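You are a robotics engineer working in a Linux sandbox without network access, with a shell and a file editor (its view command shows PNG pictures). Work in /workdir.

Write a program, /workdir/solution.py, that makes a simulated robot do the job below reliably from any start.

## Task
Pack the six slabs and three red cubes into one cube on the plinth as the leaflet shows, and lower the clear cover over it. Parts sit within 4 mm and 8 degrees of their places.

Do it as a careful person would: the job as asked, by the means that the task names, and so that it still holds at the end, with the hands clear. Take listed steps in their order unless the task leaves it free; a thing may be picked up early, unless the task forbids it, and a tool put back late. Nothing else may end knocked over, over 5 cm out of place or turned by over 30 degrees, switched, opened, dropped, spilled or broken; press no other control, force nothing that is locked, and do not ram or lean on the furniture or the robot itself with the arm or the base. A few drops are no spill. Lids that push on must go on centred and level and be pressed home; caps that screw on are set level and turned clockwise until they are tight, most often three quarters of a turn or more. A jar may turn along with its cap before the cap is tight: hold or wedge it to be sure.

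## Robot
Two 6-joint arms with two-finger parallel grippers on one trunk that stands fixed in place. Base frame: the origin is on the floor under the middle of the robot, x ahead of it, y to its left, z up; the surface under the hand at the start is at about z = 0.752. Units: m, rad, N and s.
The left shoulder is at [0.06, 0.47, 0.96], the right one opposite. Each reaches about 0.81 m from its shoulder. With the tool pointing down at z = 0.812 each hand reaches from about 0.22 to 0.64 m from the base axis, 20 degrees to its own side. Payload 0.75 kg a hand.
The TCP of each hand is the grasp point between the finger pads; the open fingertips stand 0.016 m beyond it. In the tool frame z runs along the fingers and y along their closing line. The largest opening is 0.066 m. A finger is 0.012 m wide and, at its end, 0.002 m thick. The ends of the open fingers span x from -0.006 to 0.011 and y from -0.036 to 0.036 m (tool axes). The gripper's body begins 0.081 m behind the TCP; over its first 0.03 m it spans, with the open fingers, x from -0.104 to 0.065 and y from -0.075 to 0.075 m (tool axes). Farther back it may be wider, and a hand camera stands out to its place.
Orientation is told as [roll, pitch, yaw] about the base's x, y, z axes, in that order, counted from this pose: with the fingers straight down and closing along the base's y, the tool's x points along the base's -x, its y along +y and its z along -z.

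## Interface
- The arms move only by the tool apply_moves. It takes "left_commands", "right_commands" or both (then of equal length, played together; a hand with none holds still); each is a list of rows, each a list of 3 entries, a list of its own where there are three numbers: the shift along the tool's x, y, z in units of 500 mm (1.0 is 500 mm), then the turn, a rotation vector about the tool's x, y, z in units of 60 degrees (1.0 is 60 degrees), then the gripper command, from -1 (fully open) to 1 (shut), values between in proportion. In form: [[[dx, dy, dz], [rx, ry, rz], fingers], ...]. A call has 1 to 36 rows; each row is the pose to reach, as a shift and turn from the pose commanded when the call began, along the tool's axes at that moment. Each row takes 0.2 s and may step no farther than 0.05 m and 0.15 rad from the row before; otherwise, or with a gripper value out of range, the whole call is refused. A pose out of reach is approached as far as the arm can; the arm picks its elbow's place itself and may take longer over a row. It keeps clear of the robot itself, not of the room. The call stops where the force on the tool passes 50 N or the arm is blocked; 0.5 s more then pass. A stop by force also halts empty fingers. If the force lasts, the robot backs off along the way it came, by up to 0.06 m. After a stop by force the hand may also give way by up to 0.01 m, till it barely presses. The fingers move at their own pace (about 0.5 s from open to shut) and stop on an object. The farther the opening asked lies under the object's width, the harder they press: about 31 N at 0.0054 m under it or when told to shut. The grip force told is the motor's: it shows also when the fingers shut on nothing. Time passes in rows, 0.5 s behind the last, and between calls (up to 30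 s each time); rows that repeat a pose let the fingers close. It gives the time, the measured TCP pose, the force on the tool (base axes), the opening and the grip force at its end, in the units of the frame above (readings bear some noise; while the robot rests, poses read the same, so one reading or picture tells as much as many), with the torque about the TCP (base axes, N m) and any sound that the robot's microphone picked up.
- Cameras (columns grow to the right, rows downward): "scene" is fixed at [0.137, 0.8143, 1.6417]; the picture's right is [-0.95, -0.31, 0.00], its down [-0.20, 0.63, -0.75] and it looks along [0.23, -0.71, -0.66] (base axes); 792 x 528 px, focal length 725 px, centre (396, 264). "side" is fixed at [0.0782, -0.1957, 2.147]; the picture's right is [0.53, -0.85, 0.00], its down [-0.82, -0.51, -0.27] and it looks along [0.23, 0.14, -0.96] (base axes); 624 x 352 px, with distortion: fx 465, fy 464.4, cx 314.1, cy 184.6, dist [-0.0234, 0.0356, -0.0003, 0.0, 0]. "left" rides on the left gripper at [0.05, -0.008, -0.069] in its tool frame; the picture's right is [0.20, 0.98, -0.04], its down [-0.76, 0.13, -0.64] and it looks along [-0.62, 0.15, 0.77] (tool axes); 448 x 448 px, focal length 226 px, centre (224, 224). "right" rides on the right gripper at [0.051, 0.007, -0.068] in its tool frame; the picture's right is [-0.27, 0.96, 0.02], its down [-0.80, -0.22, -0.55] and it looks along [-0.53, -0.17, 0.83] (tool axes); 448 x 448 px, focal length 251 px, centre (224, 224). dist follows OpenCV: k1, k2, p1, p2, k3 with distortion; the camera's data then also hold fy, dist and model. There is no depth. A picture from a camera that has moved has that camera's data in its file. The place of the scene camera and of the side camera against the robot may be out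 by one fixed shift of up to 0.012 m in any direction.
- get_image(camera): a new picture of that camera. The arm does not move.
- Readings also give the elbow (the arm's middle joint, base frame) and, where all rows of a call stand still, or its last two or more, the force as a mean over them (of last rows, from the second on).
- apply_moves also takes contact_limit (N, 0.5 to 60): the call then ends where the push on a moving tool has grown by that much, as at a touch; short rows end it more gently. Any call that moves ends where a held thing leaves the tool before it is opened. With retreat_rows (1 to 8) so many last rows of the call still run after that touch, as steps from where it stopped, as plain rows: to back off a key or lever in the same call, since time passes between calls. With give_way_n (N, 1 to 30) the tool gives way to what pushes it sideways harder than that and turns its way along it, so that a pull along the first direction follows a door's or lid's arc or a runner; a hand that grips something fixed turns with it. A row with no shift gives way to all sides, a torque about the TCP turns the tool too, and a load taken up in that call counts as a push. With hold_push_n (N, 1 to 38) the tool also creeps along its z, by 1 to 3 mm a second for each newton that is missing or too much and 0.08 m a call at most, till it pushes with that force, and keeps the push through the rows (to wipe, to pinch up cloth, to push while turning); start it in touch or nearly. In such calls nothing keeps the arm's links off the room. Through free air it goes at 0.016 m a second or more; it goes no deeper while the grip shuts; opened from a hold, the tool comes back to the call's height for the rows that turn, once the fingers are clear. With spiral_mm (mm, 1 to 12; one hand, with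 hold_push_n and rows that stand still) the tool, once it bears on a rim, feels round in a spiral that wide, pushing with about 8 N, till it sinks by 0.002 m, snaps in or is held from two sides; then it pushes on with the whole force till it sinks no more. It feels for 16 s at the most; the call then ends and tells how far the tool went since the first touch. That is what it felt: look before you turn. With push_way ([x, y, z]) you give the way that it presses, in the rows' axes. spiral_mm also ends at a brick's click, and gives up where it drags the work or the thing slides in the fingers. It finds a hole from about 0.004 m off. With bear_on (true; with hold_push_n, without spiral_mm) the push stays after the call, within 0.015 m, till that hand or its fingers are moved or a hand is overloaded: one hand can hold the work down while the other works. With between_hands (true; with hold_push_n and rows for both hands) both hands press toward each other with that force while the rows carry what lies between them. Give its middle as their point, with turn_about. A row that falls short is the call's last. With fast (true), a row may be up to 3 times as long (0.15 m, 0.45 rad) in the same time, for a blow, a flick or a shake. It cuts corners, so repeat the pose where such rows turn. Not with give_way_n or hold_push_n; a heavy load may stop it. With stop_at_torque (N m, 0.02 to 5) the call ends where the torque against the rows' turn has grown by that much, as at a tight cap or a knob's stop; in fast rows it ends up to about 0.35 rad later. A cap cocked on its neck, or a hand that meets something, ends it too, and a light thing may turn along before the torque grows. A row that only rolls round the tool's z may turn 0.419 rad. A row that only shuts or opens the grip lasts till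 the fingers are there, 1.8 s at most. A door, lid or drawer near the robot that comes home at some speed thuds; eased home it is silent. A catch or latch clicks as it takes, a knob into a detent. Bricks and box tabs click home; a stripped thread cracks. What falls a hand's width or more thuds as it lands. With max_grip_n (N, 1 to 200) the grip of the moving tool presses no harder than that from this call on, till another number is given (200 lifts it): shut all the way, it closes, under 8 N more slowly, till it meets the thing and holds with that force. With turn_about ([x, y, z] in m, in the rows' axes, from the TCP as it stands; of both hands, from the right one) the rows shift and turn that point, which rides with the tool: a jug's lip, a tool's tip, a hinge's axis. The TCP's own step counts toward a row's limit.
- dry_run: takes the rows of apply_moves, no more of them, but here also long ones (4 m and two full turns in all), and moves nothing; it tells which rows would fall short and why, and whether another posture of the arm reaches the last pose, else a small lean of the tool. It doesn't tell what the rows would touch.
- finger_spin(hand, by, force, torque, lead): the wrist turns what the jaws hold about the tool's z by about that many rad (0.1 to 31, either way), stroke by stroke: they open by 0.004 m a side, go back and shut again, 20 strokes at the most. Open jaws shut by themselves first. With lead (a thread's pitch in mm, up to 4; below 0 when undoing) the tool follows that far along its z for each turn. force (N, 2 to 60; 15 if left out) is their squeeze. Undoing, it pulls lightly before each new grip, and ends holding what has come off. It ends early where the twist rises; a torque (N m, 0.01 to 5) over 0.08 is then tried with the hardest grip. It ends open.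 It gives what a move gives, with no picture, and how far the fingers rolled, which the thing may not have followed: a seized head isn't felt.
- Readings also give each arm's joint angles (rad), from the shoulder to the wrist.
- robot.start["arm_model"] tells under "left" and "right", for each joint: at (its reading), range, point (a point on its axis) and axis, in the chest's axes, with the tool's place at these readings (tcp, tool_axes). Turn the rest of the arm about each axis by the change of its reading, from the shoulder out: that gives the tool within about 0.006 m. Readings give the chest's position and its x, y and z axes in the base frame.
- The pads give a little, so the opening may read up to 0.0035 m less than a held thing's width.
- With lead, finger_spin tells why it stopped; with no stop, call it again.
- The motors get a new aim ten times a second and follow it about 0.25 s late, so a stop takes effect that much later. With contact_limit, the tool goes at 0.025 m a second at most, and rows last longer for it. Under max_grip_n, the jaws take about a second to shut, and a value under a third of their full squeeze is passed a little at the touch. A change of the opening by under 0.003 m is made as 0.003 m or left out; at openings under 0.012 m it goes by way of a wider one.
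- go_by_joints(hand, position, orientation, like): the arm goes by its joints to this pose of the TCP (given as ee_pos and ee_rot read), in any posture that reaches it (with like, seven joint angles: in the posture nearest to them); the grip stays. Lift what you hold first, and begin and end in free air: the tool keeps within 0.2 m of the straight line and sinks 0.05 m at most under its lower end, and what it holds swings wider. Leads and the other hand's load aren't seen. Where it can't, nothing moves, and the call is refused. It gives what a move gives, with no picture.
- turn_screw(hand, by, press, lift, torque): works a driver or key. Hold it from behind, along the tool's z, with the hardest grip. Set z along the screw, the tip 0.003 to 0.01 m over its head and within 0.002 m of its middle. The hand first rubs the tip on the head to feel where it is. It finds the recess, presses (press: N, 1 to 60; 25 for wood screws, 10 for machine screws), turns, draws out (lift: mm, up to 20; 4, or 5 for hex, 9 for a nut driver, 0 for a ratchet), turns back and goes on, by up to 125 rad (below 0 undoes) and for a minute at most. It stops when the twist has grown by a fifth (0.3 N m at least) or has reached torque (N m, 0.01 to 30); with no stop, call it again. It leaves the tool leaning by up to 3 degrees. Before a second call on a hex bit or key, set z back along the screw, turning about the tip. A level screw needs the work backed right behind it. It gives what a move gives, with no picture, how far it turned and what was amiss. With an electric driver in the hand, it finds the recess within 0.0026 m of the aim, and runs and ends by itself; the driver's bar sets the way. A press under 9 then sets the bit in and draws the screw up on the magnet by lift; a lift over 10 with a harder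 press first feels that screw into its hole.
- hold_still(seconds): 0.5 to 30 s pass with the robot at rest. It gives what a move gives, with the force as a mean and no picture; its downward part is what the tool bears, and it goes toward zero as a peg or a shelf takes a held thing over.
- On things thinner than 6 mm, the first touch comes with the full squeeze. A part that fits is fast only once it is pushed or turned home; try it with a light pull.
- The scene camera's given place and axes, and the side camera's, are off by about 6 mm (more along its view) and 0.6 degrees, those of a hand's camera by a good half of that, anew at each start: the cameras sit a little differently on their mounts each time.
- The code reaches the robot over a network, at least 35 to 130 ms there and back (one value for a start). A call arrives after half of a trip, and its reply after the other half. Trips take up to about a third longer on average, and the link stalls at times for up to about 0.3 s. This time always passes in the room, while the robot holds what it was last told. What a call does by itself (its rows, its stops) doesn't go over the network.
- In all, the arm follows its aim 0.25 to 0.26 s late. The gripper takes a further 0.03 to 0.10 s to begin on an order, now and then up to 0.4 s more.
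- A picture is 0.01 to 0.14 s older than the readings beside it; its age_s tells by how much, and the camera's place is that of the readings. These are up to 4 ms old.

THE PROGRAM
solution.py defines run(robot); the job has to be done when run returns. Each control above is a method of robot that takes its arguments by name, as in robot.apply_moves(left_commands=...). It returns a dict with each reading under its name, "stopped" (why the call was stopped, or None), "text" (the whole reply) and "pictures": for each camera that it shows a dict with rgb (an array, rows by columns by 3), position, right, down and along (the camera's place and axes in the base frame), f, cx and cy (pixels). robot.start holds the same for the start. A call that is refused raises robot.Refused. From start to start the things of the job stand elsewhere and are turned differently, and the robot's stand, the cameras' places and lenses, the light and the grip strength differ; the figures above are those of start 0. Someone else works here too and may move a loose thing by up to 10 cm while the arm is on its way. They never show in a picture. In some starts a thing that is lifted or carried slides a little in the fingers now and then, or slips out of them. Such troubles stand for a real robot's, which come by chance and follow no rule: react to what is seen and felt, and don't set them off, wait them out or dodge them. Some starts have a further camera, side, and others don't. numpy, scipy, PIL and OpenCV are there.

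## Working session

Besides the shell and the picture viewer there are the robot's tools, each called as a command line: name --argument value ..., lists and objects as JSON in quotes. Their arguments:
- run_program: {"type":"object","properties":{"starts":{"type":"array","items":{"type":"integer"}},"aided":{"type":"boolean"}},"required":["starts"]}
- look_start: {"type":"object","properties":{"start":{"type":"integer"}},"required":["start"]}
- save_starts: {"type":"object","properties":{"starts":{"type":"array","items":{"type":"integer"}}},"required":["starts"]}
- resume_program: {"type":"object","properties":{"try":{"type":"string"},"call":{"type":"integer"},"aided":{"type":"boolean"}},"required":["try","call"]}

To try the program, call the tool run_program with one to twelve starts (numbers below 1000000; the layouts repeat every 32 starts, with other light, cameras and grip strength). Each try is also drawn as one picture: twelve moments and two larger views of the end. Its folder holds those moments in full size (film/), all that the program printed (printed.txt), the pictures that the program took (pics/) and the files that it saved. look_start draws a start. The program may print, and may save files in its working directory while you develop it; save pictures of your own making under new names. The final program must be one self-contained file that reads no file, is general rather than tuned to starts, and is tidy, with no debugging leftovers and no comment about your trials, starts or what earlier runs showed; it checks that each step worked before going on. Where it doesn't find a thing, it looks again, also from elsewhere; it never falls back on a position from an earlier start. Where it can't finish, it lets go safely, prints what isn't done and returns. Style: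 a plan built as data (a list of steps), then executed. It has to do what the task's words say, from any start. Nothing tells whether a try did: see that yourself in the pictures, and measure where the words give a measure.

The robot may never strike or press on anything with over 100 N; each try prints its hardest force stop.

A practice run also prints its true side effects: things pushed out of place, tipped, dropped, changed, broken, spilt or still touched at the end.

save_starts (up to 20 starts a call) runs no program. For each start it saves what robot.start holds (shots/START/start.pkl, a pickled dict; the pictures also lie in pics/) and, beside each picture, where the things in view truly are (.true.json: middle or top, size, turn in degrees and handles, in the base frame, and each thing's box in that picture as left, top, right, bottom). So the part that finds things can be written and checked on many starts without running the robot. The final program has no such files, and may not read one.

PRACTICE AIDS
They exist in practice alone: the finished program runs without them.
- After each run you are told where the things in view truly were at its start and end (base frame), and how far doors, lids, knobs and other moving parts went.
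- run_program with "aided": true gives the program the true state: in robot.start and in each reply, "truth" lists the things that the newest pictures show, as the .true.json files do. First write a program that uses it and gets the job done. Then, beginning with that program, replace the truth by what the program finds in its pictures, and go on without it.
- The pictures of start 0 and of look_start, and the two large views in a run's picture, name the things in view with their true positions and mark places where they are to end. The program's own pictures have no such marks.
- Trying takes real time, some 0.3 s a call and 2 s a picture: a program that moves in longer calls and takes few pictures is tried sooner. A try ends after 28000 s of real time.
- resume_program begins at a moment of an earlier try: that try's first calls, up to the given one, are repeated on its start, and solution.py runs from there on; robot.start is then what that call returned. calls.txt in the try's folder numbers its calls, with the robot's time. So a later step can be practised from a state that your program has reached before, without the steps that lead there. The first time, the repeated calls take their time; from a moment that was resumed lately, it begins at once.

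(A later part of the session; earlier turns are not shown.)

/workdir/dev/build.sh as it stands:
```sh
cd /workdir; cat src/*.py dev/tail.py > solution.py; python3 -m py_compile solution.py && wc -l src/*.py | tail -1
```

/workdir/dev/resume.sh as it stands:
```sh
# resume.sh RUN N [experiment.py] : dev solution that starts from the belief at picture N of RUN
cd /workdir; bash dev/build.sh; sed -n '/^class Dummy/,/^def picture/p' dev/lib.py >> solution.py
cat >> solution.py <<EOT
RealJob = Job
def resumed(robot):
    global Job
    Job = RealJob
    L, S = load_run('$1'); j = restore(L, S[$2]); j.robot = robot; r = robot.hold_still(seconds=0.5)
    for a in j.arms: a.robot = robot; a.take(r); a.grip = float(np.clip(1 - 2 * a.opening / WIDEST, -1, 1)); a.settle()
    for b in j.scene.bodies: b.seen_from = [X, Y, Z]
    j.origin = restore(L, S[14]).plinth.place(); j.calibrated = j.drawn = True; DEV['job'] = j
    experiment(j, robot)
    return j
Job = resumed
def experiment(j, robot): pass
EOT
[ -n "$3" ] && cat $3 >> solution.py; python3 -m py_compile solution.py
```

```bash
cd /workdir && cat src/e_worker.py
```

```text
# ---------------------------------------------------------------------------------- handling

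# "hold" is the tool's pose in the body's frame, "seat" the body's pose where it is to go.
Grip = namedtuple("Grip", "arm body hold width opening seat")
LEANS = np.array([0, 10, -10, 18, -18, 25, -25, 32, -32, 38, -38, 45, -45]) * DEG


def resting(body):
    """A body's pose, set level if it nearly is."""
    place = body.place()
    tilt = np.cross(place[:3, 2], Z)
    return moved(place, turn=tilt) if norm(tilt) < 5 * DEG else place


def holds(body, depth):
    """Ways to take a body from above: the tool's pose in its frame, the width taken, a price."""
    half, scale = body.half(), body.size.value[0]
    for yaw in np.arange(0, 360, 15 if body.kind == "cover" else 90) * DEG:
        along, across, _ = rotation(yaw * Z).T
        if body.kind == "cover":
            spots, width = [body.shape.patch[0] * scale], 2 * KNOB_RADIUS * scale
        elif body.kind == "plinth":
            width = (PLINTH_HALF - RECESS_HALF) * scale
            spots = [half * Z + sign * across * (half[0] - width / 2) for sign in (-1, 1)]
        else:
            spots, width = [half * Z], 2 * abs(across) @ half
        offsets = {"cover": (0,), "plinth": (0, -18, 18)}.get(body.kind, (0, -4, 4))
        for spot, offset, lean in itertools.product(spots, offsets, LEANS):
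            axes = rotation(yaw * Z) @ rotation(lean * Y) @ FINGERS_DOWN
            rise = PAD_HALF * (np.cos(lean) + abs(np.sin(lean))) - depth
            pad = axes @ (PAD_MIDDLE, 0, FINGERTIP - PAD_HALF)
            knob = unit(body.shape.solids[0, 0]) @ axes
            if body.kind != "cover" or abs(knob[1]) < 0.1 and knob[2] < -0.4:
                yield pose(spot + offset * MM * along + rise * Z - pad, axes), width, 0.15 * bool(offset)


def pushes(body, ahead, height):
    """Ways to push a body along one of its axes: the tool's pose in its frame and a price.

    The fingers lean away so that their tips touch. Only a low body may be met at its upper edge.
    """
    half = body.half()
    for side, lean in itertools.product((-1, 1), np.arange(-15, 45, 5) * DEG):
        overhang = np.tan(np.arctan(FLARE[side]) - lean)
        if overhang < -0.04 or height > half[2]:
            gap = max(0, overhang) * (2 * half[2] - height)
            spot = (height - half[2]) * Z - ahead * (abs(ahead) @ half + gap)
            axes = rotation(heading_of(ahead) * Z) @ rotation(-lean * Y) @ FINGERS_DOWN * (-side, -side, 1)
            tip = axes @ (PAD_MIDDLE + side * PAD_HALF, 0, FINGERTIP)
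            yield pose(spot - tip, axes), 4 * max(0, overhang + 0.09)


class Worker:
    """Looks at things, takes them and sets them down."""

    def __init__(self, robot):
        self.robot, self.belief = robot, Belief()
        self.arms = [Arm(robot, self.belief, side) for side in ("left", "right")]
        self.scene = Scene(self.belief)
        self.table = self.scene.table
        self.arm = self.view = self.held = self.width = None
        self.failed, self.seen, self.sighted = [], {}, set()

    def floor(self):
        return self.table.place()[2, 3]

    def picture(self):
        return self.robot.get_image(camera=self.arm.side)["pictures"][self.arm.side]

    def look(self, sought=None):
        """Takes a picture with the working hand and returns the bodies seen in it."""
        self.scene.sought = sought
        picture = self.picture()
        self.arm.follow(camera_pose(picture) @ inverse(self.arm.bracket))
        trace("picture", self, picture)
        self.view = View(picture, self.arm)
        self.seen = self.scene.track(self.view)
        self.sighted.update(self.seen)
        trace("looked", self, picture)
        return self.seen

    def use(self, arm):
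        """Changes the working hand; the other one waits at its side."""
        if self.arm not in (None, arm):
            self.travel(self.arm.rest)
        self.arm = arm
        if arm:
            arm.settle()

    def travel(self, goal):
        """Goes up, across at a height that clears everything, and down to a pose."""
        arm, start = self.arm, self.arm.tool.place()
        hull = arm.hull(arm.opening)
        if self.held:
            hull = np.vstack([hull, carry(self.held.value, grid(*[np.linspace(-1, 1, 5)] * 3) * self.held.half())])
        ends = [(end, carry(end, hull)[:, 2].min()) for end in (start, goal)]
        for height in self.floor() + np.arange(65, 200, 10) * MM:
            up, over = (arm.drawn_in(moved(end, max(0, height - bottom) * Z)) for end, bottom in ends)
            way = [arm.linkage.forward(angles + arm.linkage.value)[0]
                   for angles in arm.line(over, arm.solve(up), 15 * MM)]
            if self.scene.clearance(np.vstack([carry(tool, hull) for tool in way]), [self.held]) > 14 * MM:
                break
        arm.move(up, over, goal)

    def look_at(self, point, distance, heading, sought=None):
        """Looks at a point from above, over the fingers. "heading" counts from the arm's own direction."""
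        arm = self.arm
        outward = unit((point - arm.shoulder) * (X + Y))
        for farther, lean in itertools.product((0, 0.03, 0.07), np.arange(0, 55, 6) * DEG):
            sight = carry(arm.bracket, unit(np.array([0, -0.5, 1])) * (distance + farther))
            axes = (rotation(np.cross(outward, Z) * lean)
                    @ rotation((np.arctan2(outward[1], outward[0]) + heading * arm.sign) * Z) @ FINGERS_DOWN)
            goal = pose(point - axes @ sight, axes)
            if arm.reaches(goal) and self.scene.clearance(carry(goal, arm.hull(WIDEST))) > 12 * MM:
                self.travel(goal)
                if arm.grip > -1:
                    arm.set_opening(WIDEST)
                return self.look(sought)
        return []

    def nearer_arm(self, point):
        return min(self.arms, key=lambda arm: norm(point - arm.shoulder) - 0.12 * (arm is self.arm))

    def inspect(self, body, times=2, middle=None):
        """Looks at a body, or at a point near it, from several sides; tells if it was seen so often."""
        distance = 0.145 + norm(body.half()) if middle is None else 0.19
        middle = body.place()[:3, 3] if middle is None else middle
        self.use(self.nearer_arm(middle))
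        turned = heading_of(-self.arm.tool.place()[:3, 0]) - heading_of(middle - self.arm.shoulder)
        heading = np.clip((turned * self.arm.sign + np.pi) % (2 * np.pi) - np.pi, -2.4, 2.4)
        for turn in np.array([0, 70, 140, 210]) * DEG:
            times -= body in self.look_at(middle, distance, heading - np.copysign(turn, heading))
            if not times or body.missed > 2:
                break
        return not times

    def search(self, kind):
        """Looks round till all things of a kind were seen from several sides; tells if they were."""
        bodies = [body for body in self.scene.bodies if body.kind == kind]
        outlooks = [(spot, heading) for heading in (40, -50, 120)
                    for spot in grid((0.3, 0.43, 0.55), np.linspace(-0.34, 0.34, 5), (self.floor(),))]
        for count in range(60):
            for body in bodies:
                if body.known and (body.missed or len(body.seen_from) < 3):
                    self.inspect(body)
                    body.known, body.missed = body.missed < 2 and len(body.seen_from) >= 2, 0
            lost = [body.place()[:3, 3] for body in bodies if not body.known]
            if not lost:
                return True
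            last = np.r_[np.clip(lost[0][:2], (0.27, -0.4), (0.58, 0.4)), self.floor()]
            outlooks.sort(key=lambda outlook: norm(outlook[0] - last) + 0.2 * (outlook[1] == 120))
            spot, heading = outlooks.pop(0) if count % 4 > 1 else (last, (20 + 70 * count + 130) % 260 - 130)
            self.use(self.nearer_arm(spot))
            self.look_at(spot, 0.26, heading * DEG, kind)
        return False

    def find_all(self):
        for kind in KIT:
            if kind != "board" and not self.search(kind):
                raise Setback(f"a {kind} thing is not to be found")

    def choose(self, bodies, seats, parent, depth, drop=0):
        """The best grip that takes one of the bodies to one of its seats in a parent frame, or None."""
        options, floor = [], self.floor()
        for arm, body in itertools.product(self.arms, bodies):
            start = resting(body)
            ends = [(seat, price, parent.place() @ moved(seat, drop * Z)) for seat, price in seats(body)]
            for hold, width, cost in holds(body, depth):
                tool = start @ hold
                if arm.stretch(tool) < 0.98:
                    cost += 15 * max(0, arm.stretch(tool) - 0.94) + 3 * (1 + tool[2, 2]) + self.reluctance(arm, tool)
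                    for seat, price, place in ends:
                        end = place @ hold
                        if end[2, 2] < (-0.4 if body.kind == "cover" else -0.6) and arm.stretch(end) < 0.96:
                            price += cost + 6 * (1 + end[2, 2]) + 25 * max(0, arm.stretch(end) - 0.92)
                            options.append((price, Grip(arm, body, hold, width, None, seat), tool, end))
        least, best = np.inf, None
        for cost, grip, tool, end in sorted(options, key=lambda option: option[0]):
            if cost > least:
                break
            last_room = self.room(grip.arm, end, grip.width + 6 * MM, [grip.body])
            if last_room < 0.5 * MM:
                continue
            overlap = max(0, 1 * MM - self.room(grip.arm, end, grip.width - 8 * MM, [grip.body]))
            cost += 3 * MM / min(last_room, 4 * MM) - 3 / 4 + overlap / (3 * MM)
            for gap, price in ((7 * MM, 0), (4.5 * MM, 1)):
                room = self.room(grip.arm, tool, grip.width + 2 * gap, [grip.body], (0, 0.015, 0.03, 0.06))
                price += cost + 4 * MM / np.clip(room, 1e-6, 6 * MM) - 4 / 6
                if room > 0.8 * MM and price < least and grip.arm.reaches(tool) and grip.arm.reaches(end):
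                    least, best = price, grip._replace(opening=grip.width + 2 * gap)
                    trace("best", self, best, tool, end, price)
        trace("grip", best)
        return best

    def reluctance(self, arm, tool):
        """The price for changing hands, and for having failed lately at about this pose."""
        failures = sum(norm(twist(tool, other) * (60, 60, 60, 3, 3, 3)) < 1 for other in self.failed)
        return 0.3 * (arm is not self.arm) + 2 * failures

    def room(self, arm, tool, opening, ignored, backs=(0,)):
        """How far a hand at a pose, or drawn back from it, stays from the table and from other bodies."""
        hull = np.vstack([carry(tool, arm.hull(opening)) - back * tool[:3, 2] for back in backs])
        return min(self.scene.clearance(hull, ignored), hull[:, 2].min() - self.floor() - 2 * MM)

    def steer(self, goal, point, tolerance, work=()):
        """Looks and trims till a point of the tool is at its place or is held up; returns what is left to go.

        Of the bodies given as the work, one at least has to be seen meanwhile.
        """
        held_up = aside = 0
        for tries_left in range(5, -1, -1):
            if not any(self.look().keys() & work or not work for _ in range(3)):
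                raise Setback("the work is not where it was")
            here = carry(self.arm.tool.place(), point)
            miss = carry(goal(), point) - here
            trace("steer", miss, twist(self.arm.tool.place(), goal())[3:])
            before, aside = aside, norm(miss[:2])
            if aside > 15 * MM:
                raise Setback("the work has moved")
            there = np.hypot(aside, 0.6 * min(miss[2] + 0.5 * MM, 0)) < tolerance and -3.2 * MM < miss[2] < Arm.SAG
            held_up = held_up + 1 if miss[2] < -3.2 * MM or aside > max(2.2 * MM, 0.8 * before) else 0
            if there or miss[2] < -8 * MM or held_up == 3 or not tries_left:
                return miss
            if aside > 8.5 * MM:
                self.arm.move(goal(), step=6 * MM)
            else:
                self.arm.trim(here, miss)

    def take(self, grip, tolerance=2 * MM):
        """Comes down on a body, watching it, and shuts the fingers on it."""
        arm, body, tip = grip.arm, grip.body, FINGERTIP * Z
        planned = resting(body) @ grip.hold

        def goal(back):
            tool = resting(body) @ grip.hold
            if body.missed or norm(twist(planned, tool) * (1, 1, 1, 0.05, 0.05, 0.05)) > 15 * MM:
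                raise Setback(f"the {body.kind} thing is no longer where it was")
            return tool @ pose(-back * Z)

        self.use(arm)
        self.failed.append(planned)
        self.travel(goal(60 * MM))
        self.look()
        arm.set_opening(grip.opening)
        arm.move(goal(24 * MM), step=12 * MM)
        self.steer(lambda: goal(24 * MM), tip, 2 * MM, [body])
        arm.move(goal(0), step=8 * MM)
        miss = self.steer(lambda: goal(0), tip, tolerance)
        if miss[2] < -5 * MM:
            raise Setback("the fingers landed on something")
        body.freedom = body.full_freedom
        if miss[2] < -1 * MM or body.kind in FLAT:
            arm.sink(-miss[2] + 3 * MM * (body.kind in FLAT))
        arm.set_opening(0)
        trace("gripped", grip, arm.opening)
        if not -6 * MM < arm.opening - grip.width < 3 * MM:
            arm.set_opening(grip.opening)
            raise Setback("the fingers did not get it square")
        self.held, self.width, self.failed = body, arm.opening, []
        body.attach(arm.tool)
        body.loosen(GRASP)

    def sits_well(self, first, second):
        """Carries the held body to two poses of the tool in free air, and sees how it sits in the fingers."""
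        self.travel(first)
        self.look()
        view = self.view
        self.arm.move(second)
        self.look()
        return self.scene.fit_held([view, self.view], self.held) > 0.5

    def let_go(self, parent, gap=4 * MM):
        """Opens the fingers a little and draws them out."""
        arm, body = self.arm, self.held
        body.attach(parent)
        self.held = None
        arm.set_opening(arm.opening + 3.5 * MM)
        arm.set_opening(self.width + 2 * gap + 2 * MM)
        body.loosen(body.wander(1))
        arm.move(moved(arm.tool.place(), 30 * MM * Z), step=8 * MM)

    def place(self, seat, parent, way):
        """Leads the held body to a seat by offsets from it, each with a tolerance (mm).

        Fine stretches are made by trimming alone. Tells if it got there without catching on anything.
        """
        arm, body = self.arm, self.held
        work = [] if parent is self.table else [parent] + self.scene.riders(parent)

        def goal(offset):
            return parent.place() @ moved(seat, np.array(offset) * MM) @ inverse(body.value)

        if not self.sits_well(*(goal(way[0][:3] + rise * Z) for rise in (28, 12))) and work:
            raise Setback(f"the {body.kind} thing sits askew in the fingers")
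        for *offset, tolerance in way:
            foot = carry(body.value, -(abs(seat[2, :3]) @ body.half()) * seat[2, :3])
            if tolerance >= 1:
                arm.move(goal(offset), step=7 * MM)
            for other in work:
                other.loosen(other.wander(1 if other is parent and other in self.seen else 0.3))
            if self.steer(lambda: goal(offset), foot, tolerance * MM, work)[2] < -3.5 * MM:
                return False
        return True

    def free_seats(self, body, form):
        """Poses on free spots of the table in which a body stands as this shape does, with prices."""
        spots = grid((0.25, 0.28, 0.31, 0.34), np.r_[-0.3:-0.11:0.03, 0.12:0.31:0.03], (0,))
        rooms = self.scene.clearance(carry(self.table.place(), spots)[:, None] + np.outer((0.005, 0.04), Z), [body])
        prices = (0.08 / np.clip(rooms - norm(form.half[:2]), 1e-3, 0.08)) ** 2 + abs(spots[:, 1]) - 3 * spots[:, 0]
        best = [np.where(spots[:, 1] * sign > 0, prices, np.inf).argmin() for sign in (-1, 1)]
        return [(pose(spots[index] + form.half * body.size.value * Z, rotation(yaw * Z) @ turn), prices[index])
                for index in best for yaw in np.array([0, 45, 90, 135]) * DEG for turn in body.fitting_turns(form)]

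    def set_down(self, seat):
        self.place(seat, self.table, [(0, 0, 14, 5), (0, 0, 0, 5)])
        self.arm.sink(3 * MM)
        self.let_go(self.table)

    def set_aside(self, body):
        """Puts a body, the usual way up, on a free spot of the table; tells if there was a way to."""
        form = FORMS[body.kind][0]
        seats = self.free_seats(body, form)
        grip = self.choose([body], lambda _: seats, self.table, 13 * MM)
        if grip:
            self.take(grip)
            self.set_down(body.upright(form, grip.seat))
            self.inspect(body)
        return bool(grip)

    def free_hand(self):
        """Sets down what the hand still holds, or notes that it has lost it."""
        def price(option):
            tool = self.table.place() @ option[0] @ inverse(body.value)
            return option[1] + 100 * (not arm.reaches(tool) or self.room(arm, tool, self.width, [body]) < 0)

        arm, body = self.arm, self.held
        arm.set_opening(0)
        body.seen_from = []
        if arm.opening < self.width - 4 * MM:
            body.attach(self.table)
            self.held = None
        elif carry(body.place(), body.corners())[:, 2].min() < self.floor() + 8 * MM:
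            self.let_go(self.table)
        else:
            self.set_down(min(self.free_seats(body, body.shape), key=price)[0])

    def shove(self, body, goal, height, load):
        """Pushes a body to a pose with both fingertips, so high up on a side; tells if there was a way to.

        The load is what slides: the body itself or the one that bears it.
        """
        start = pose(body.place()[:3, 3], goal[:3, :3])
        shift, riders, options = (goal - start)[:3, 3] * (X + Y), self.scene.riders(load), []
        ahead = np.round(unit(shift) @ goal[:3, :3])
        opening = min(2 * abs(np.cross(ahead, Z)) @ body.half() - 14 * MM, 48 * MM)
        for arm, (hold, cost) in itertools.product(self.arms, pushes(body, ahead, height)):
            behind = moved(hold, -10 * MM * ahead)
            ready, touch, end, back = start @ behind, start @ hold, goal @ hold, goal @ behind
            if arm.reaches(ready, 0.4) and arm.reaches(end, 0.4):
                room = min(self.room(arm, ready, opening, []), self.room(arm, touch, opening, [body] + riders),
                           self.room(arm, end, opening, [load] + riders),
                           self.scene.clearance(carry(touch, arm.bulk())) - 7 * MM)
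                if room > 2.5 * MM:
                    cost += 0.01 / min(room, 0.01) + end[2, 2] + self.reluctance(arm, ready)
                    options.append((cost, arm, ready, end, back))
        if not options:
            return False
        arm, ready, end, back = min(options, key=lambda option: option[0])[1:]
        trace("shove", arm.side, body.kind, shift * 1e3, twist(body.place(), goal)[5] / DEG, height, ready[:3, 2] * 100)
        self.use(arm)
        self.travel(moved(ready, 60 * MM * Z))
        arm.set_opening(opening)
        arm.move(ready, step=10 * MM)
        if norm(self.steer(lambda: ready, FINGERTIP * Z, 2 * MM)) > 5 * MM:
            self.failed.append(ready)
            raise Setback("the hand did not get behind it")
        try:
            arm.move(end, step=2.5 * MM)
        finally:
            pushed = max(0, norm(shift) - (end - arm.tool.place())[:3, 3] @ unit(shift))
            load.correct(np.r_[pushed * unit(shift) @ load.ground()[:3, :3], 0, 0, 0])
            load.loosen(load.wander(1 + pushed / 0.02))
        arm.move(back, step=8 * MM)
        arm.move(moved(back, 30 * MM * Z), step=8 * MM)
        return True
```

```bash
cd /workdir && cat src/f_job.py; cat dev/tail.py
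```

```text
# --------------------------------------------------------------------------------------- job

# A part's place is given by its lowest cell and its cells along x, y and z. It goes there by a
# "way" of offsets from that place, each with a tolerance (mm): down beside its neighbours, then
# over to them. The fingers reach "depth" down its sides.
Part = namedtuple("Part", "colour corner cells depth way")

LEAFLET = [
    Part("cream", (1, 0, 0), (2, 2, 1), 14, ((-3, 3, 8, 1.5), (-3, 3, 0, 3), (1, -1, 0, 3))),
    Part("red", (0, 0, 0), (1, 1, 1), 13, ((-6, 3, 9, 2), (1.5, 3, 7, 1.2), (1.5, 3, 0, 3), (0.5, -1, 0, 3))),
    Part("red", (1, 1, 1), (1, 1, 1), 14, ((-0.7, 0.7, 3, 3), (-0.7, 0.7, 1, 0.9))),
    Part("green", (1, 2, 0), (2, 1, 2), 16, ((-3, 7, 9, 2), (-3, -1.5, 7, 1.2), (-3, -1.5, 0, 3), (1, -0.5, 0, 3))),
    Part("blue", (0, 1, 0), (1, 2, 2), 16, ((-7, 6, 9, 2), (1.5, -1.5, 7, 1.4), (1.5, -1.5, 0, 3))),
    Part("cream", (0, 1, 2), (2, 2, 1), 14, ((0.5, -0.5, 3, 3), (0.5, -0.5, 1, 0.9))),
    Part("green", (0, 0, 1), (2, 1, 2), 16, ((0.5, -8, 18, 2), (0.5, -4, 3, 3), (0.5, -0.3, 1, 0.9))),
    Part("blue", (2, 0, 1), (1, 2, 2), 16, ((8, -6, 18, 2), (4, -3, 3, 3), (0.4, -0.4, 1, 0.9))),
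    Part("red", (2, 2, 2), (1, 1, 1), 7, ((4, 4, 13.5, 3), (0.5, 0.5, 13.5, 0.9))),
]
UPPER = [part for part in LEAFLET if part.corner[2] + part.cells[2] == 3]
CORE = LEAFLET[2]  # hidden and shut in by the others in the end
NEARLY = (11 * MM, 18 * DEG)  # a part no farther than this from its place can be pushed home

# The plinth's ways are planned in paces. The higher the cover is pushed, the fewer are made at a time.
PACE = 6 * MM
PACES_AT_HEIGHT = {12 * MM: 9, 24 * MM: 5, 38 * MM: 3}


class Job(Worker):
    def __init__(self, robot):
        super().__init__(robot)
        self.plinth, self.cover = self.scene.plinth, self.scene.cover
        self.origin, self.nudged = None, []
        self.calibrated = self.drawn = self.closed = self.centred = False

    def survey(self):
        if not self.calibrated:
            for arm in self.arms:
                arm.go_by_joints(arm.rest)
            for arm in self.arms:
                self.use(arm)
                self.calibrate()
                for x, y, distance, heading in ((0.46, 0.2, 0.34, 30), (0.54, 0.14, 0.27, -40), (0.53, 0.27, 0.27, 100),
                                                (0.38, 0.27, 0.28, 20), (0.39, 0.12, 0.28, 10), (0.42, 0.01, 0.28, 40)):
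                    self.look_at(np.array([x, y * arm.sign, self.floor()]), distance, heading * DEG)
            self.calibrated = True
        self.find_all()
        self.search("board")
        self.origin = self.plinth.place()

    def surveyed(self):
        return self.origin is not None

    def calibrate(self):
        """Finds how the hand's camera sits from where it sees the fingers, against the leaflet.

        A glint on a finger can mislead, so the fit that suits most of the pictures is kept.
        """
        arm, shots, results = self.arm, [], []
        for yaw, roll, opening in ((22, 0, 0.4), (12, 30, 0.55), (5, 0, 0.7), (12, -30, 0.85), (12, 0, 1)):
            ahead = rotation(-yaw * DEG * arm.sign * Z) @ rotation(-35 * DEG * Y) @ rotation(roll * DEG * Z)
            arm.move(pose((0.52, 0.1 * arm.sign - 0.04, self.floor() + 0.21), ahead @ FINGERS_DOWN))
            arm.set_opening(opening * WIDEST)
            shots.append((finger_shape(arm.opening), View(self.picture(), arm)))
        before = self.belief.state()
        for first, depth in itertools.product(range(len(shots)), (-2, -1, 0, 1, 2)):
            arm.camera.correct(depth * arm.depthwise)
            merit = 0
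            for arm.fingers.shape, view in shots[first:] + shots[:first]:
                state = self.belief.state()
                match, = self.scene.match(view, [arm.fingers])
                merit += match.found
                if match.found < 0.82:
                    self.belief.restore(state)
            results.append((merit, self.belief.state()))
            self.belief.restore(before)
        self.belief.restore(max(results, key=lambda result: result[0])[1])
        trace("calibrate", arm, results)

    def sliding_room(self, shifts):
        """For shifts of the plinth: how far it stays from other things, and a toll for coming too near."""
        rim = np.vstack([np.linspace(a, b, 12) for _, a, b in sides(self.plinth.half())]) - 6 * MM * Z
        rooms = self.scene.clearance(carry(self.plinth.place(), rim) + shifts[:, None], [self.plinth] + self.on_plinth())
        return rooms, 6 * (np.maximum(10 * MM - rooms, 0) / (5 * MM)) ** 2

    def slide_route(self, prices):
        """The plinth's best way, by two straight legs, to a place; "prices" rates the places."""
        place, shifts = self.plinth.place(), grid(np.arange(-45, 46), np.arange(-25, 26), (0,)) * PACE
        rooms, tolls = self.sliding_room(shifts)
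        ends = prices(place[:3, 3] + shifts) + (np.maximum(0.02 - rooms, 0) / 0.01) ** 2
        routes = []
        for index in np.argsort(ends + 5 * norm(shifts, axis=1))[:40]:
            bends = np.vstack([shifts[index], shifts[::3]])
            ways = np.concatenate([np.linspace(0 * bends, bends, 15), np.linspace(bends, shifts[index], 15)])
            cells = np.int32(np.round(ways / PACE))
            legs = np.repeat([norm(bends, axis=1), norm(bends - shifts[index], axis=1)], 15, 0) / 15
            costs = 5 * (legs * (1 + tolls[(cells + (45, 25, 0)) @ (51, 1, 0)])).sum(0) + ends[index]
            costs[0] -= 0.05
            routes.append((costs.min(), [bends[costs.argmin()], shifts[index]]))
        return [moved(place, shift) for shift in min(routes, key=lambda route: route[0])[1]]

    def on_plinth(self):
        inward = inverse(self.plinth.place())
        return [body for body in self.scene.known() if body.kind not in FLAT and body is not self.held
                and (abs(inward @ body.place())[:2, 3] < self.plinth.half()[:2] + 8 * MM).all()]

    def draw_plinth(self):
        """Slides the plinth, held by its rim, to where both hands can work on it upright."""
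        def prices(spots):
            reach = np.max([norm((spots - arm.shoulder)[:, :2], axis=1) + 0.015 * arm.sign for arm in self.arms], 0)
            return (np.maximum(reach - 0.545, 0) / 0.015) ** 2 + (np.maximum(0.345 - spots[:, 0], 0) / 0.018) ** 2

        self.inspect(self.plinth)
        self.find_all()
        for body in self.on_plinth():
            self.set_aside(body)
        route = self.slide_route(prices)
        trace("route", route)
        stops = [inverse(self.table.place()) @ moved(start, share * (end - start)[:3, 3])
                 for start, end in zip([self.plinth.place()] + route, route) for share in (0.33, 0.67, 1)]
        seats = [(stop, 60 * norm(stop - stops[-1])) for stop in stops]
        grip = self.choose([self.plinth], lambda _: seats, self.table, RIM_HEIGHT)
        if not grip:
            return self.make_room([self.plinth])
        self.take(grip)
        way = [*itertools.takewhile(lambda stop: stop is not grip.seat, stops), grip.seat]
        self.arm.move(*(self.table.place() @ stop @ inverse(self.plinth.value) for stop in way), step=8 * MM)
        self.plinth.loosen(4 * LOOSE)
        self.let_go(self.table)
        self.plinth.pin([2, 3, 4], twist(self.plinth.value, grip.seat)[2:5], [0.3 * MM, 0.1 * DEG, 0.1 * DEG])
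        self.drawn = self.inspect(self.plinth) and norm(twist(self.plinth.place(), route[-1])[:2]) < 15 * MM

    def plinth_drawn(self):
        return self.drawn

    def make_room(self, bodies):
        """Sets aside the loose thing that is nearest to one of these bodies."""
        def distance(other):
            return min(norm((other.place() - body.place())[:2, 3]) - body.half()[0] - other.half()[0]
                       for body in bodies)

        loose = [body for body in self.scene.known() if body.kind not in FLAT and body not in bodies + self.on_plinth()]
        if not any(self.set_aside(body) for body in sorted(loose, key=distance) if distance(body) < 0.05):
            raise Setback(f"there is no way to take the {bodies[0].kind} thing")

    def seat(self, part):
        """The pose of a part's place, in the plinth's frame."""
        middle = (np.array(part.corner) + np.array(part.cells) / 2 - (1.5, 1.5, 0)) * CELL
        middle[2] += PLINTH_HEIGHT / 2 - RIM_HEIGHT
        return pose(middle * self.scene.size.value, rotation(90 * DEG * Z * (part.cells[0] < part.cells[1])))

    def misfit(self, body, seat):
        """The shift and turn from a seat on the plinth to a body, in the plinth's axes."""
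        place, form = inverse(self.plinth.place()) @ body.place(), FORMS[body.kind][0]
        return min((twist(seat @ pose(axes=turn), place) for turn in body.fitting_turns(form)), key=norm)

    def occupant(self, part, shift=3.5 * MM, turn=6.5 * DEG):
        """The body that is in a part's place, within these limits, or None."""
        for body in self.on_plinth():
            if body.kind == part.colour and body.missed < 2:
                miss = self.misfit(body, self.seat(part))
                if norm(miss[:3]) < shift and norm(miss[3:]) < turn:
                    return body
        return None

    def packed(self, part):
        """Once the cube is whole, a part that stands out a little is left to be squared up."""
        return (self.closed or bool(self.occupant(part))
                or all(self.occupant(other, 6 * MM, 9 * DEG) for other in LEAFLET))

    def lay_flat(self, body, seat):
        """Takes in that a body lies level, at the height of a seat."""
        body.pin([2, 3, 4], -self.misfit(body, seat)[2:5], [0.4 * MM, 0.3 * DEG, 0.3 * DEG])
        body.freedom = LEVEL

    def audit(self, body):
        """Looks anew at all that is on the plinth, and notes which parts lie flat or are wedged."""
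        for other in self.on_plinth():
            other.attach(self.plinth)
            other.loosen(other.wander(0.7))
        self.plinth.loosen(self.plinth.wander(1))
        self.inspect(body, 3, carry(self.plinth.place(), (0.02 + 0.004 * len(self.on_plinth())) * Z))
        occupants = {part: self.occupant(part, *NEARLY) for part in LEAFLET}
        for part, other in occupants.items():
            if other and other.freedom is LOOSE:
                miss = self.misfit(other, self.seat(part))
                if part.corner[2] or abs(miss[2]) < 1.8 * MM and norm(miss[3:5]) * other.half()[0] < 1.2 * MM:
                    self.lay_flat(other, self.seat(part))
        lowest = {part: other for part, other in occupants.items()
                  if other and other.freedom is not LOOSE and part.corner[2] == 0}
        full = sum(part.cells[0] * part.cells[1] for part in lowest if self.packed(part)) == 9
        for part, other in lowest.items():
            if full and other.freedom is LEVEL:
                other.loosen(other.wander(0.5))
                other.pin([0, 1, 5], -self.misfit(other, self.seat(part))[[0, 1, 5]], [0.5 * MM, 0.5 * MM, 0.5 * DEG])
            other.freedom = WEDGED if full else LEVEL
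        if all(occupants.values()):
            occupants[CORE].reset(self.seat(CORE), WEDGED)
        trace("audit", self)

    def nudge(self, part, axis):
        """Pushes a part along one of the plinth's axes into its place; tells if there was a way to."""
        body = self.occupant(part, *NEARLY)
        miss = self.misfit(body, self.seat(part))
        self.nudged.append((part, axis))
        shift = np.eye(3)[axis] * (np.copysign(0.2 * MM, miss[axis]) - miss[axis])
        if not self.shove(body, self.plinth.place() @ moved(body.value, shift, -miss[3:]), 15 * MM, body):
            return False
        self.audit(body)
        return True

    def grip_for(self, bodies, seat, depth, drop=0):
        """The best grip that takes one of the bodies to a seat on the plinth without turning it over, or None."""
        def seats(body):
            return [(seat @ pose(axes=turn), 0) for turn in body.fitting_turns(FORMS[body.kind][0]) if turn[2, 2] == 1]

        return self.choose(bodies, seats, self.plinth, depth, drop)

    def pack(self, part):
        """Puts a part in its place, or does the next thing that this needs."""
        self.find_all()
        earlier = [self.occupant(other) for other in LEAFLET[:LEAFLET.index(part)]]
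        if not all(earlier) or self.packed(part):
            return
        near = self.occupant(part, *NEARLY)
        if near and near.freedom is LEVEL:
            axis = abs(self.misfit(near, self.seat(part))[:2]).argmax()
            if any(self.nudge(*push) for push in self.bulges() + [(part, axis)]):
                return
        strays = sorted(set(self.on_plinth()) - set(earlier), key=lambda body: -body.place()[2, 3])
        spare = strays or [body for body in self.scene.known(part.colour) if body not in earlier]
        grip = None
        if len(strays) < 2 and spare[0].kind == part.colour:
            grip = self.grip_for(spare, self.seat(part), part.depth * MM, (part.way[-1][2] + 2) * MM)
        if not grip:
            return any(self.set_aside(body) for body in spare) or self.make_room(spare)
        self.take(grip)
        tops = [(inverse(self.plinth.place()) @ body.place())[2, 3] + body.half()[2] for body in earlier]
        foot = self.seat(part)[2, 3] - grip.body.half()[2]
        clear = max(max(tops + [0]) - foot, 8 * MM) / MM + 7
        if not self.place(grip.seat, self.plinth, [(*part.way[0][:2], clear, 1.5), *part.way]):
            raise Setback("the part caught on something")
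        if part.corner[2] == 0:
            self.arm.sink(2.5 * MM)
        self.let_go(self.plinth)
        grip.body.correct(np.r_[-part.way[-1][2] * MM * Z, 0, 0, 0])
        self.audit(grip.body)

    def bulges(self):
        """The upper parts that stand out of the cube, the worst first, each with the axis."""
        found = {}
        for part, axis in itertools.product(UPPER, (0, 1)):
            if body := self.occupant(part, *NEARLY):
                corners = carry(inverse(self.plinth.place()) @ body.place(), body.corners())
                allowed = (1.9 + 0.3 * self.nudged.count((part, axis)) ** 3) * MM
                found[part, axis] = abs(corners[:, axis]).max() - 1.5 * CELL * self.scene.size.value[0] - allowed
        return [push for push in sorted(found, key=found.get, reverse=True) if found[push] > 0]

    def square_up(self):
        self.nudge(*self.bulges()[0])

    def squared(self):
        return self.closed or not self.bulges()

    def cover_seat(self):
        return pose((PLINTH_HEIGHT + COVER_HEIGHT) / 2 * Z * self.scene.size.value)

    def lower_cover(self):
        self.closed = False
        self.find_all()
        if not all(map(self.packed, LEAFLET)):
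            return
        parts = {part: self.occupant(part, *NEARLY) for part in LEAFLET}
        corners = np.vstack([carry(body.value, body.corners()) for body in parts.values()])
        middle = (corners.min(0) + corners.max(0)) / 2
        grip = self.grip_for([self.cover], self.cover_seat(), 14 * MM)
        if not grip:
            return self.set_aside(self.cover) or self.make_room([self.cover])
        self.take(grip)
        top = (3 * CELL - RIM_HEIGHT) * self.scene.size.value[2] / MM
        entry = [(*middle[:2] / MM, top + rise, tolerance)
                 for rise, tolerance in ((21, 2), (8, 3), (4, 0.9), (0, 0.99), (-4, 0.99))]
        way = entry + [(*middle[:2] / MM / 2, top - 22, 1.5), (0, 0, 15, 1.5), (0, 0, 0.5, 1.6)]
        if not any(self.place(grip.seat, self.plinth, way) for _ in range(2)):
            raise Setback("the cover caught on something")
        self.arm.sink(2.5 * MM)
        self.let_go(self.plinth)
        self.sighted.clear()
        self.audit(self.cover)
        for part in UPPER:
            parts[part].missed += 2 * (parts[part] not in self.sighted)
        self.closed = self.cover_sits(5 * MM) and all(map(self.packed, LEAFLET))
        self.centred = self.cover_sits(1.8 * MM)
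        if self.closed:
            self.lay_flat(self.cover, self.cover_seat())

    def cover_sits(self, shift):
        miss = self.misfit(self.cover, self.cover_seat())
        return not self.cover.missed and norm(miss[:2]) < shift and abs(miss[2]) < 3 * MM and norm(miss[3:]) < 5 * DEG

    def covered(self):
        return self.closed and self.cover_sits(7 * MM)

    def stretches(self):
        """Pushes square to the plinth's sides that shorten its way back, the best first: shift and height."""
        place, cells = self.plinth.place(), np.arange(-45, 46)
        shifts = grid(cells, cells, (0,)) @ place[:3, :3].T * PACE
        tolls = self.sliding_room(shifts)[1].reshape(91, 91)
        left = norm(shifts - (self.origin - place)[:3, 3], axis=1).reshape(91, 91) / PACE
        left += np.maximum(left - 4, 0) ** 4
        for _ in range(90):
            left = np.minimum(left, 1 + cv2.erode(left + tolls, cv2.getStructuringElement(cv2.MORPH_CROSS, (3, 3))))
        options = []
        for (ahead, _, _), (height, most) in itertools.product(sides(0), PACES_AT_HEIGHT.items()):
            way = tuple(np.int32(45 + np.outer(ahead[:2], np.arange(most) + 1)))
            gains = left[45, 45] - left[way] - tolls[way].cumsum() - height / 0.05
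            options += [(gain, place[:3, :3] @ ahead * paces * PACE, height) for paces, gain in enumerate(gains, 1)]
        return [option[1:] for option in sorted(options, key=lambda option: -option[0]) if option[0] > 0]

    def return_plinth(self):
        """Pushes the plinth one stretch of the way back. Pushed at its foot, the cover holds the parts flush."""
        self.search("plinth")
        turn = np.clip(twist(self.plinth.place(), self.origin)[5], -5 * DEG, 5 * DEG)
        self.centred, give = False, 7 * MM
        for shift, height in self.stretches():
            goal = moved(resting(self.cover), shift + give * unit(shift), turn * Z)
            if self.shove(self.cover, goal, height, self.plinth):
                self.cover.loosen(self.cover.wander(2))
                return self.audit(self.cover)
        raise Setback("there is no room to push the plinth")

    def plinth_returned(self):
        if not self.surveyed():
            return False
        miss = twist(self.plinth.place(), self.origin)
        return norm(miss[:2]) < (43 if self.centred else 37) * MM and abs(miss[5]) < 28 * DEG

    def centre_cover(self):
        """The fingers shut toward where the knob belongs, lest they shove the cover against the parts."""
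        miss = self.misfit(self.cover, self.cover_seat())
        seat = moved(self.cover.value, -miss[:3], -miss[3:])
        grip = self.choose([self.cover], lambda _: [(seat, 0)], self.plinth, 14 * MM)
        if not grip:
            raise Setback("the cover's knob is out of reach")
        aside = -miss[:3] @ (seat @ grip.hold)[:3, 1] * Y
        self.take(grip._replace(hold=grip.hold @ pose(aside)), 1 * MM)
        self.cover.correct(np.r_[aside, 0, 0, 0])
        self.look()
        self.scene.fit_held([self.view], self.cover)
        self.steer(lambda: self.plinth.place() @ seat @ inverse(self.cover.value), self.cover.value[:3, 3], 1 * MM)
        self.let_go(self.plinth)
        self.audit(self.cover)
        self.centred = self.cover_sits(2.3 * MM)

    def cover_centred(self):
        return self.centred

    def recover(self):
        """After a setback: frees the hand and sees what became of the work."""
        if self.held:
            self.free_hand()
        if self.drawn and self.search("plinth") and self.on_plinth():
            self.audit(self.plinth)

    def withdraw(self):
        if self.held:
            self.free_hand()
        self.use(None)


# A step is given up after so many "tries". If it is "vital", the job then ends.
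Step = namedtuple("Step", "name action done details tries vital", defaults=((), 7, True))

PLAN = [
    Step("find the things of the job", Job.survey, Job.surveyed, tries=3),
    Step("draw the plinth into reach", Job.draw_plinth, Job.plinth_drawn, vital=False),
    *(Step(f"pack the {part.colour} part at cell {part.corner}", Job.pack, Job.packed, (part,)) for part in LEAFLET),
    Step("square up the cube", Job.square_up, Job.squared, tries=16, vital=False),
    Step("lower the cover over the cube", Job.lower_cover, Job.covered),
    Step("push the plinth back to where it stood", Job.return_plinth, Job.plinth_returned, tries=9, vital=False),
    Step("centre the cover", Job.centre_cover, Job.cover_centred, tries=3, vital=False),
]


def run(robot):
    """Always works at the first step that is not done, so that what came undone is mended."""
    job, tries, upset = Job(robot), {step: step.tries for step in PLAN}, False

    def undone():
        return [step for step in PLAN if not step.done(job, *step.details)]

    while (step := next((step for step in undone() if tries[step] or step.vital), None)) and tries[step]:
        tries[step] -= 1
        trace("step", job, step)
        try:
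            if upset:
                job.recover()
            upset = False
            if not step.done(job, *step.details):
                step.action(job, *step.details)
        except (Setback, robot.Refused) as setback:
            print(f"Setback in '{step.name}': {setback}")
            upset = True
    left = [step.name for step in undone()]
    try:
        job.withdraw()
    except (Setback, robot.Refused):
        left.append("take the hands clear")
    print("Not done: " + "; ".join(left) if left else "The cube is packed and covered.")


# ======================= development wrapper (not part of the final program)
import pickle, traceback
np.set_printoptions(suppress=True, linewidth=200, precision=1)
DEV = dict(n=0, calls=0, snaps=[], truth={}, notes=[], job=None, moves=[])
def f1(a, k=1e3): return '[' + ' '.join('%.1f' % v for v in np.ravel(a) * k) + ']'
def snapshot(w):
    it = w.belief.items
    return dict(state=w.belief.state(), parents=[it.index(i.parent) if getattr(i, 'parent', None) else None for i in it], arm=w.arm.side,
                bodies=[(b.known, [f is b.shape for f in FORMS[b.kind]].index(True)) for b in w.scene.bodies], sought=w.scene.sought, free=[[b.freedom is f for f in (LOOSE, LEVEL, WEDGED)].index(True) for b in w.scene.bodies],
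                arms=[(a.linkage.angles, a.opening) for a in w.arms], truth=DEV.get('last'), call=DEV['calls'])
def overlay(scene, view, text):
    im = np.uint8(255 * (view.colours[..., ::-1] / 255) ** .75).copy()
    if scene.known():
        S, _ = scene.sample(view, scene.known())
        if len(S.points):
            m, su, _ = view.measure(S, 2.5)
            for u, ok in zip(view.project(S.points), (su > .5) & (abs(m) < 1.5)):
                cv2.circle(im, tuple(np.int32(u.round()).tolist()), 1, (0, 255, 0) if ok else (255, 0, 255), -1)
    cv2.putText(im, text, (3, 16), 0, .55, (0, 255, 255), 1)
    return im
def true_report(job):
    T = DEV.get('last')
    if not T: return
    pl = [t for t in T if 'plinth' in t['name']]
    if not pl: return
    pl = pl[0]; P = job.plinth.place(); yaw = np.degrees(np.arctan2(P[1, 0], P[0, 0])); yaw += (pl['yaw'] - yaw + 45) % 90 - 45
    k = job.scene.size.value[0]; out = []
    for t in T:
        kind = 'cover' if 'cover' in t['name'] else t['name'].split()[0]
        d = (np.array(t['centre']) - pl['centre']) @ rotation(yaw * DEG * Z)
        if norm(d[:2]) < .06 and kind in ('red', 'green', 'blue', 'cream', 'cover'):
            i, e = min([(i, d - job.seat(p)[:3, 3]) for i, p in enumerate(LEAFLET) if p.colour == kind] or [(9, d - .0626 * k * Z)], key=lambda q: norm(q[1]))
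            out.append((i, '%s%s y%.0f t%d' % (kind[0:2], f1(e), (t['yaw'] - yaw + 45) % 90 - 45, (t['tilt'] + 45) % 90 - 45)))
    print('  TRUE', f1(pl['centre'][:2]), ' '.join(o for _, o in sorted(out)))
def trace(kind, *a):
    if kind == 'picture':
        if DEV['n'] > 330: raise RuntimeError('dev cut')
        DEV['n'] += 1; DEV['notes'] = []; DEV['snaps'].append(dict(snapshot(a[0]), n=DEV['n'], pic={k: v for k, v in a[1].items() if k != 'rgb'}, png=cv2.imencode('.png', a[1]['rgb'])[1]))
    elif kind == 'track': DEV['notes'].append(' '.join('%s%d/%d' % (b.kind[:2], m.share * 10, m.found * 10) for b, m in zip(a[1], a[2]) if m.share))
    elif kind == 'again':
        if not a[3] or a[2].found > a[3] + .08: DEV['notes'].append('AGAIN %s %.2f/%.2f>%.2f/%d' % (a[1].kind, a[2].share, a[3], a[2].found, a[2].edges))
    elif kind == 'find':
        if a[2].found > .75 and a[2].share > .5: DEV['notes'].append('F:%s%d/%d/%d' % (a[1].kind[:3], a[2].share * 10, a[2].found * 100, a[2].edges))
    elif kind == 'plausible': DEV['notes'].append('P%.1f,%.2f,%.0f' % (a[1], a[2], a[3] * 1e3))
    elif kind == 'best': DEV['best'] = a
    elif kind == 'aim': DEV['moves'].append(dict(side=a[0].side, kind=a[1], aim=a[2], q0=a[0].linkage.angles, c0=a[0].command, fw=a[0].forward, n=DEV['n'], held=bool(DEV['job'].held)))
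    elif kind == 'sent':
        if DEV['moves'] and DEV['moves'][-1]['n'] == DEV['n']: DEV['moves'][-1].update(q1=a[0].linkage.angles, c1=a[0].command, load=a[0].loads(a[0].command)[1])
    elif kind == 'looked':
        w = a[0]; print('   #%d c%d %s k%d' % (DEV['n'], DEV['calls'], w.arm.side[0], len(w.scene.known())), ' | '.join(dict.fromkeys(DEV['notes'])))
        DEV['snaps'][-1]['jpg'] = cv2.imencode('.jpg', overlay(w.scene, View(a[1], w.arm), str(DEV['n'])), [1, 92])[1]
    elif kind == 'steer':
        w = DEV['job']; print('      miss', f1(a[0]), f1(a[1], 1 / DEG), *(('held', f1(w.held.value[:3, 3]), f1(w.held.value[:2, 2], 1 / DEG)) if w.held else ()))
    elif kind == 'grip' and not a[0]: print('  no grip')
    elif kind == 'grip':
        a = DEV['best']; g = a[1]; print('  grip', g.arm.side, g.body.kind, f1(g.body.place()[:3, 3]), 'lean %.0f %.0f' % (np.degrees(np.arccos(min(1, -a[2][2, 2]))), np.degrees(np.arcsin(a[3][2, 0]))), 'w', f1([g.width, g.opening]), 'cost %.1f' % a[4])
    elif kind == 'gripped': print('  gripped', f1([a[0].width, a[1]]))
    elif kind == 'calibrate': print('  calibrate', a[0].side, f1(sorted(r[0] for r in a[1]), 20), f1(twist(a[0].bracket, a[0].camera.value)))
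    elif kind == 'weed': DEV['notes'] += ['WEED'] * (not a[0].known)
    elif kind == 'route': print('  route', f1(DEV['job'].plinth.place()[:2, 3]), *[f1(p[:2, 3]) for p in a[0]])
    elif kind == 'audit':
        j = a[0]; ms = [(p.colour, j.misfit(j.occupant(p, .012, 9), j.seat(p))) for p in LEAFLET if j.occupant(p, .012, 9)] + [('co', j.misfit(j.cover, j.cover_seat()))] * (j.cover in j.on_plinth())
        print('  SEEN', f1(j.plinth.place()[:2, 3]), ' '.join('%s%s y%.0f t%.0f' % (c[:2], f1(m[:3]), m[5] / DEG, norm(m[3:5]) / DEG) for c, m in ms)); true_report(j)
    elif kind == 'step':
        DEV['job'] = a[0]; print('STEP', a[1].name, 'call', DEV['calls'], 'k %.3f' % a[0].scene.size.value[0])
    else: print('  ', kind, *a)
class Spy:
    def __init__(self, robot): self.robot = robot
    def __getattr__(self, name):
        f = getattr(self.robot, name)
        if name in ('start', 'Refused'): return f
        def call(**kw):
            DEV['calls'] += 1; r = f(**kw)
            if r.get('truth') and name == 'get_image': DEV['last'] = r['truth']
            if name != 'get_image' and 'short' in r['text']: print('   SHORT', [l for l in r['text'].split('\n') if 'short' in l])
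            return r
        return call
real_run = run
def run(robot):
    try: real_run(Spy(robot))
    except Exception: print(traceback.format_exc())
    finally:
        st = {k: v for k, v in robot.start.items() if k != 'pictures'}; st['pictures'] = {c: {k: v for k, v in p.items() if k != 'rgb'} for c, p in robot.start['pictures'].items()}
        pickle.dump(dict(start=st, snaps=DEV['snaps'], moves=DEV['moves']), open('log.pkl', 'wb'))
        LOGF.close(); builtins.print('done', DEV['n'], '%dMB' % (resource.getrusage(0).ru_maxrss / 1024), LAST[-1][:150])
import builtins
import faulthandler, resource; LOGF = open('trace.txt', 'w', buffering=1); faulthandler.enable(LOGF); LAST = ['']
def print(*a):
    builtins.print(*a, file=LOGF); LAST.append(' '.join(map(str, a)).strip().split('\n')[-1])
```

```bash
cd /workdir && cat src/*.py | grep -v '^ *trace(' | awk 'length>120{print NR": "length": "$0}'; bash dev/resume.sh 017_start131 214
```

```text
1488: 121:         rooms = self.scene.clearance(carry(self.plinth.place(), rim) + shifts[:, None], [self.plinth] + self.on_plinth())
 1833 total
```

resume_program --try "017_start131" --call 634 --aided true

```text
start 131: the program ran to its end; ended at 1223 s after 225 calls; force stops 0; side effects: none; picture: runs/021_start131/film.png
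truly, at the start (base frame, m): cube puzzle plinth middle [0.408, -0.04, 0.754], turned -165.0 degrees; cream slab middle [0.432, -0.18, 0.765], turned 8.0 degrees; red cube middle [0.477, 0.056, 0.758], turned 150.0 degrees; red cube middle [0.427, 0.2, 0.765], turned 101.0 degrees; green slab middle [0.486, 0.16, 0.777], turned -165.0 degrees; blue slab middle [0.478, 0.215, 0.777], turned 15.0 degrees; cream slab middle [0.406, -0.259, 0.765], turned -58.0 degrees; green slab middle [0.582, 0.136, 0.777], turned 151.0 degrees; blue slab middle [0.561, 0.212, 0.777], turned -119.0 degrees; red cube middle [0.526, 0.119, 0.765], turned -152.0 degrees; clear cover middle [0.539, -0.259, 0.805], turned 39.0 degrees; purple parts board middle [0.475, -0.223, 0.747], turned -94.0 degrees; purple parts board middle [0.506, 0.161, 0.747], turned -88.0 degrees; ell-shaped cube piece middle [0.464, 0.307, 0.751], turned -85.0 degrees; small corner cube piece middle [0.442, 0.385, 0.751], turned -83.0 degrees; left-screw cube piece middle [0.56, 0.298, 0.76], turned 95.0 degrees
truly, at the end (base frame, m): cube puzzle plinth middle [0.373, -0.051, 0.754], turned -165.0 degrees; cream slab middle [0.388, -0.061, 0.775], turned -165.0 degrees; red cube middle [0.355, -0.083, 0.775], turned 105.0 degrees; green slab middle [0.379, -0.025, 0.787], turned -165.0 degrees; blue slab middle [0.346, -0.046, 0.787], turned -165.0 degrees; cream slab middle [0.358, -0.043, 0.825], turned 15.0 degrees; green slab middle [0.367, -0.08, 0.812], turned -165.0 degrees; blue slab middle [0.4, -0.058, 0.812], turned 15.0 degrees; red cube middle [0.391, -0.022, 0.825], turned -75.0 degrees; clear cover middle [0.373, -0.052, 0.819], turned -75.0 degrees; small corner cube piece middle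 [0.442, 0.385, 0.751], turned -83.0 degrees; zigzag cube piece middle [0.458, 0.481, 0.751], turned -99.0 degrees; ell-shaped cube piece middle [0.464, 0.307, 0.751], turned -85.0 degrees; teal small triangle middle [0.442, 0.585, 0.745], turned -81.0 degrees; cherry puzzle frame middle [0.547, -0.424, 0.778], turned -7.0 degrees; upper cherry bar middle [0.547, -0.428, 0.766], turned 38.0 degrees
truly, parts that move: sliding lid of the secret box slides from 0 (shut) to 67 (open) mm: 0 at the start, 0 to 0 on the way, 0 at the end
done 78 260MB The cube is packed and covered.
```

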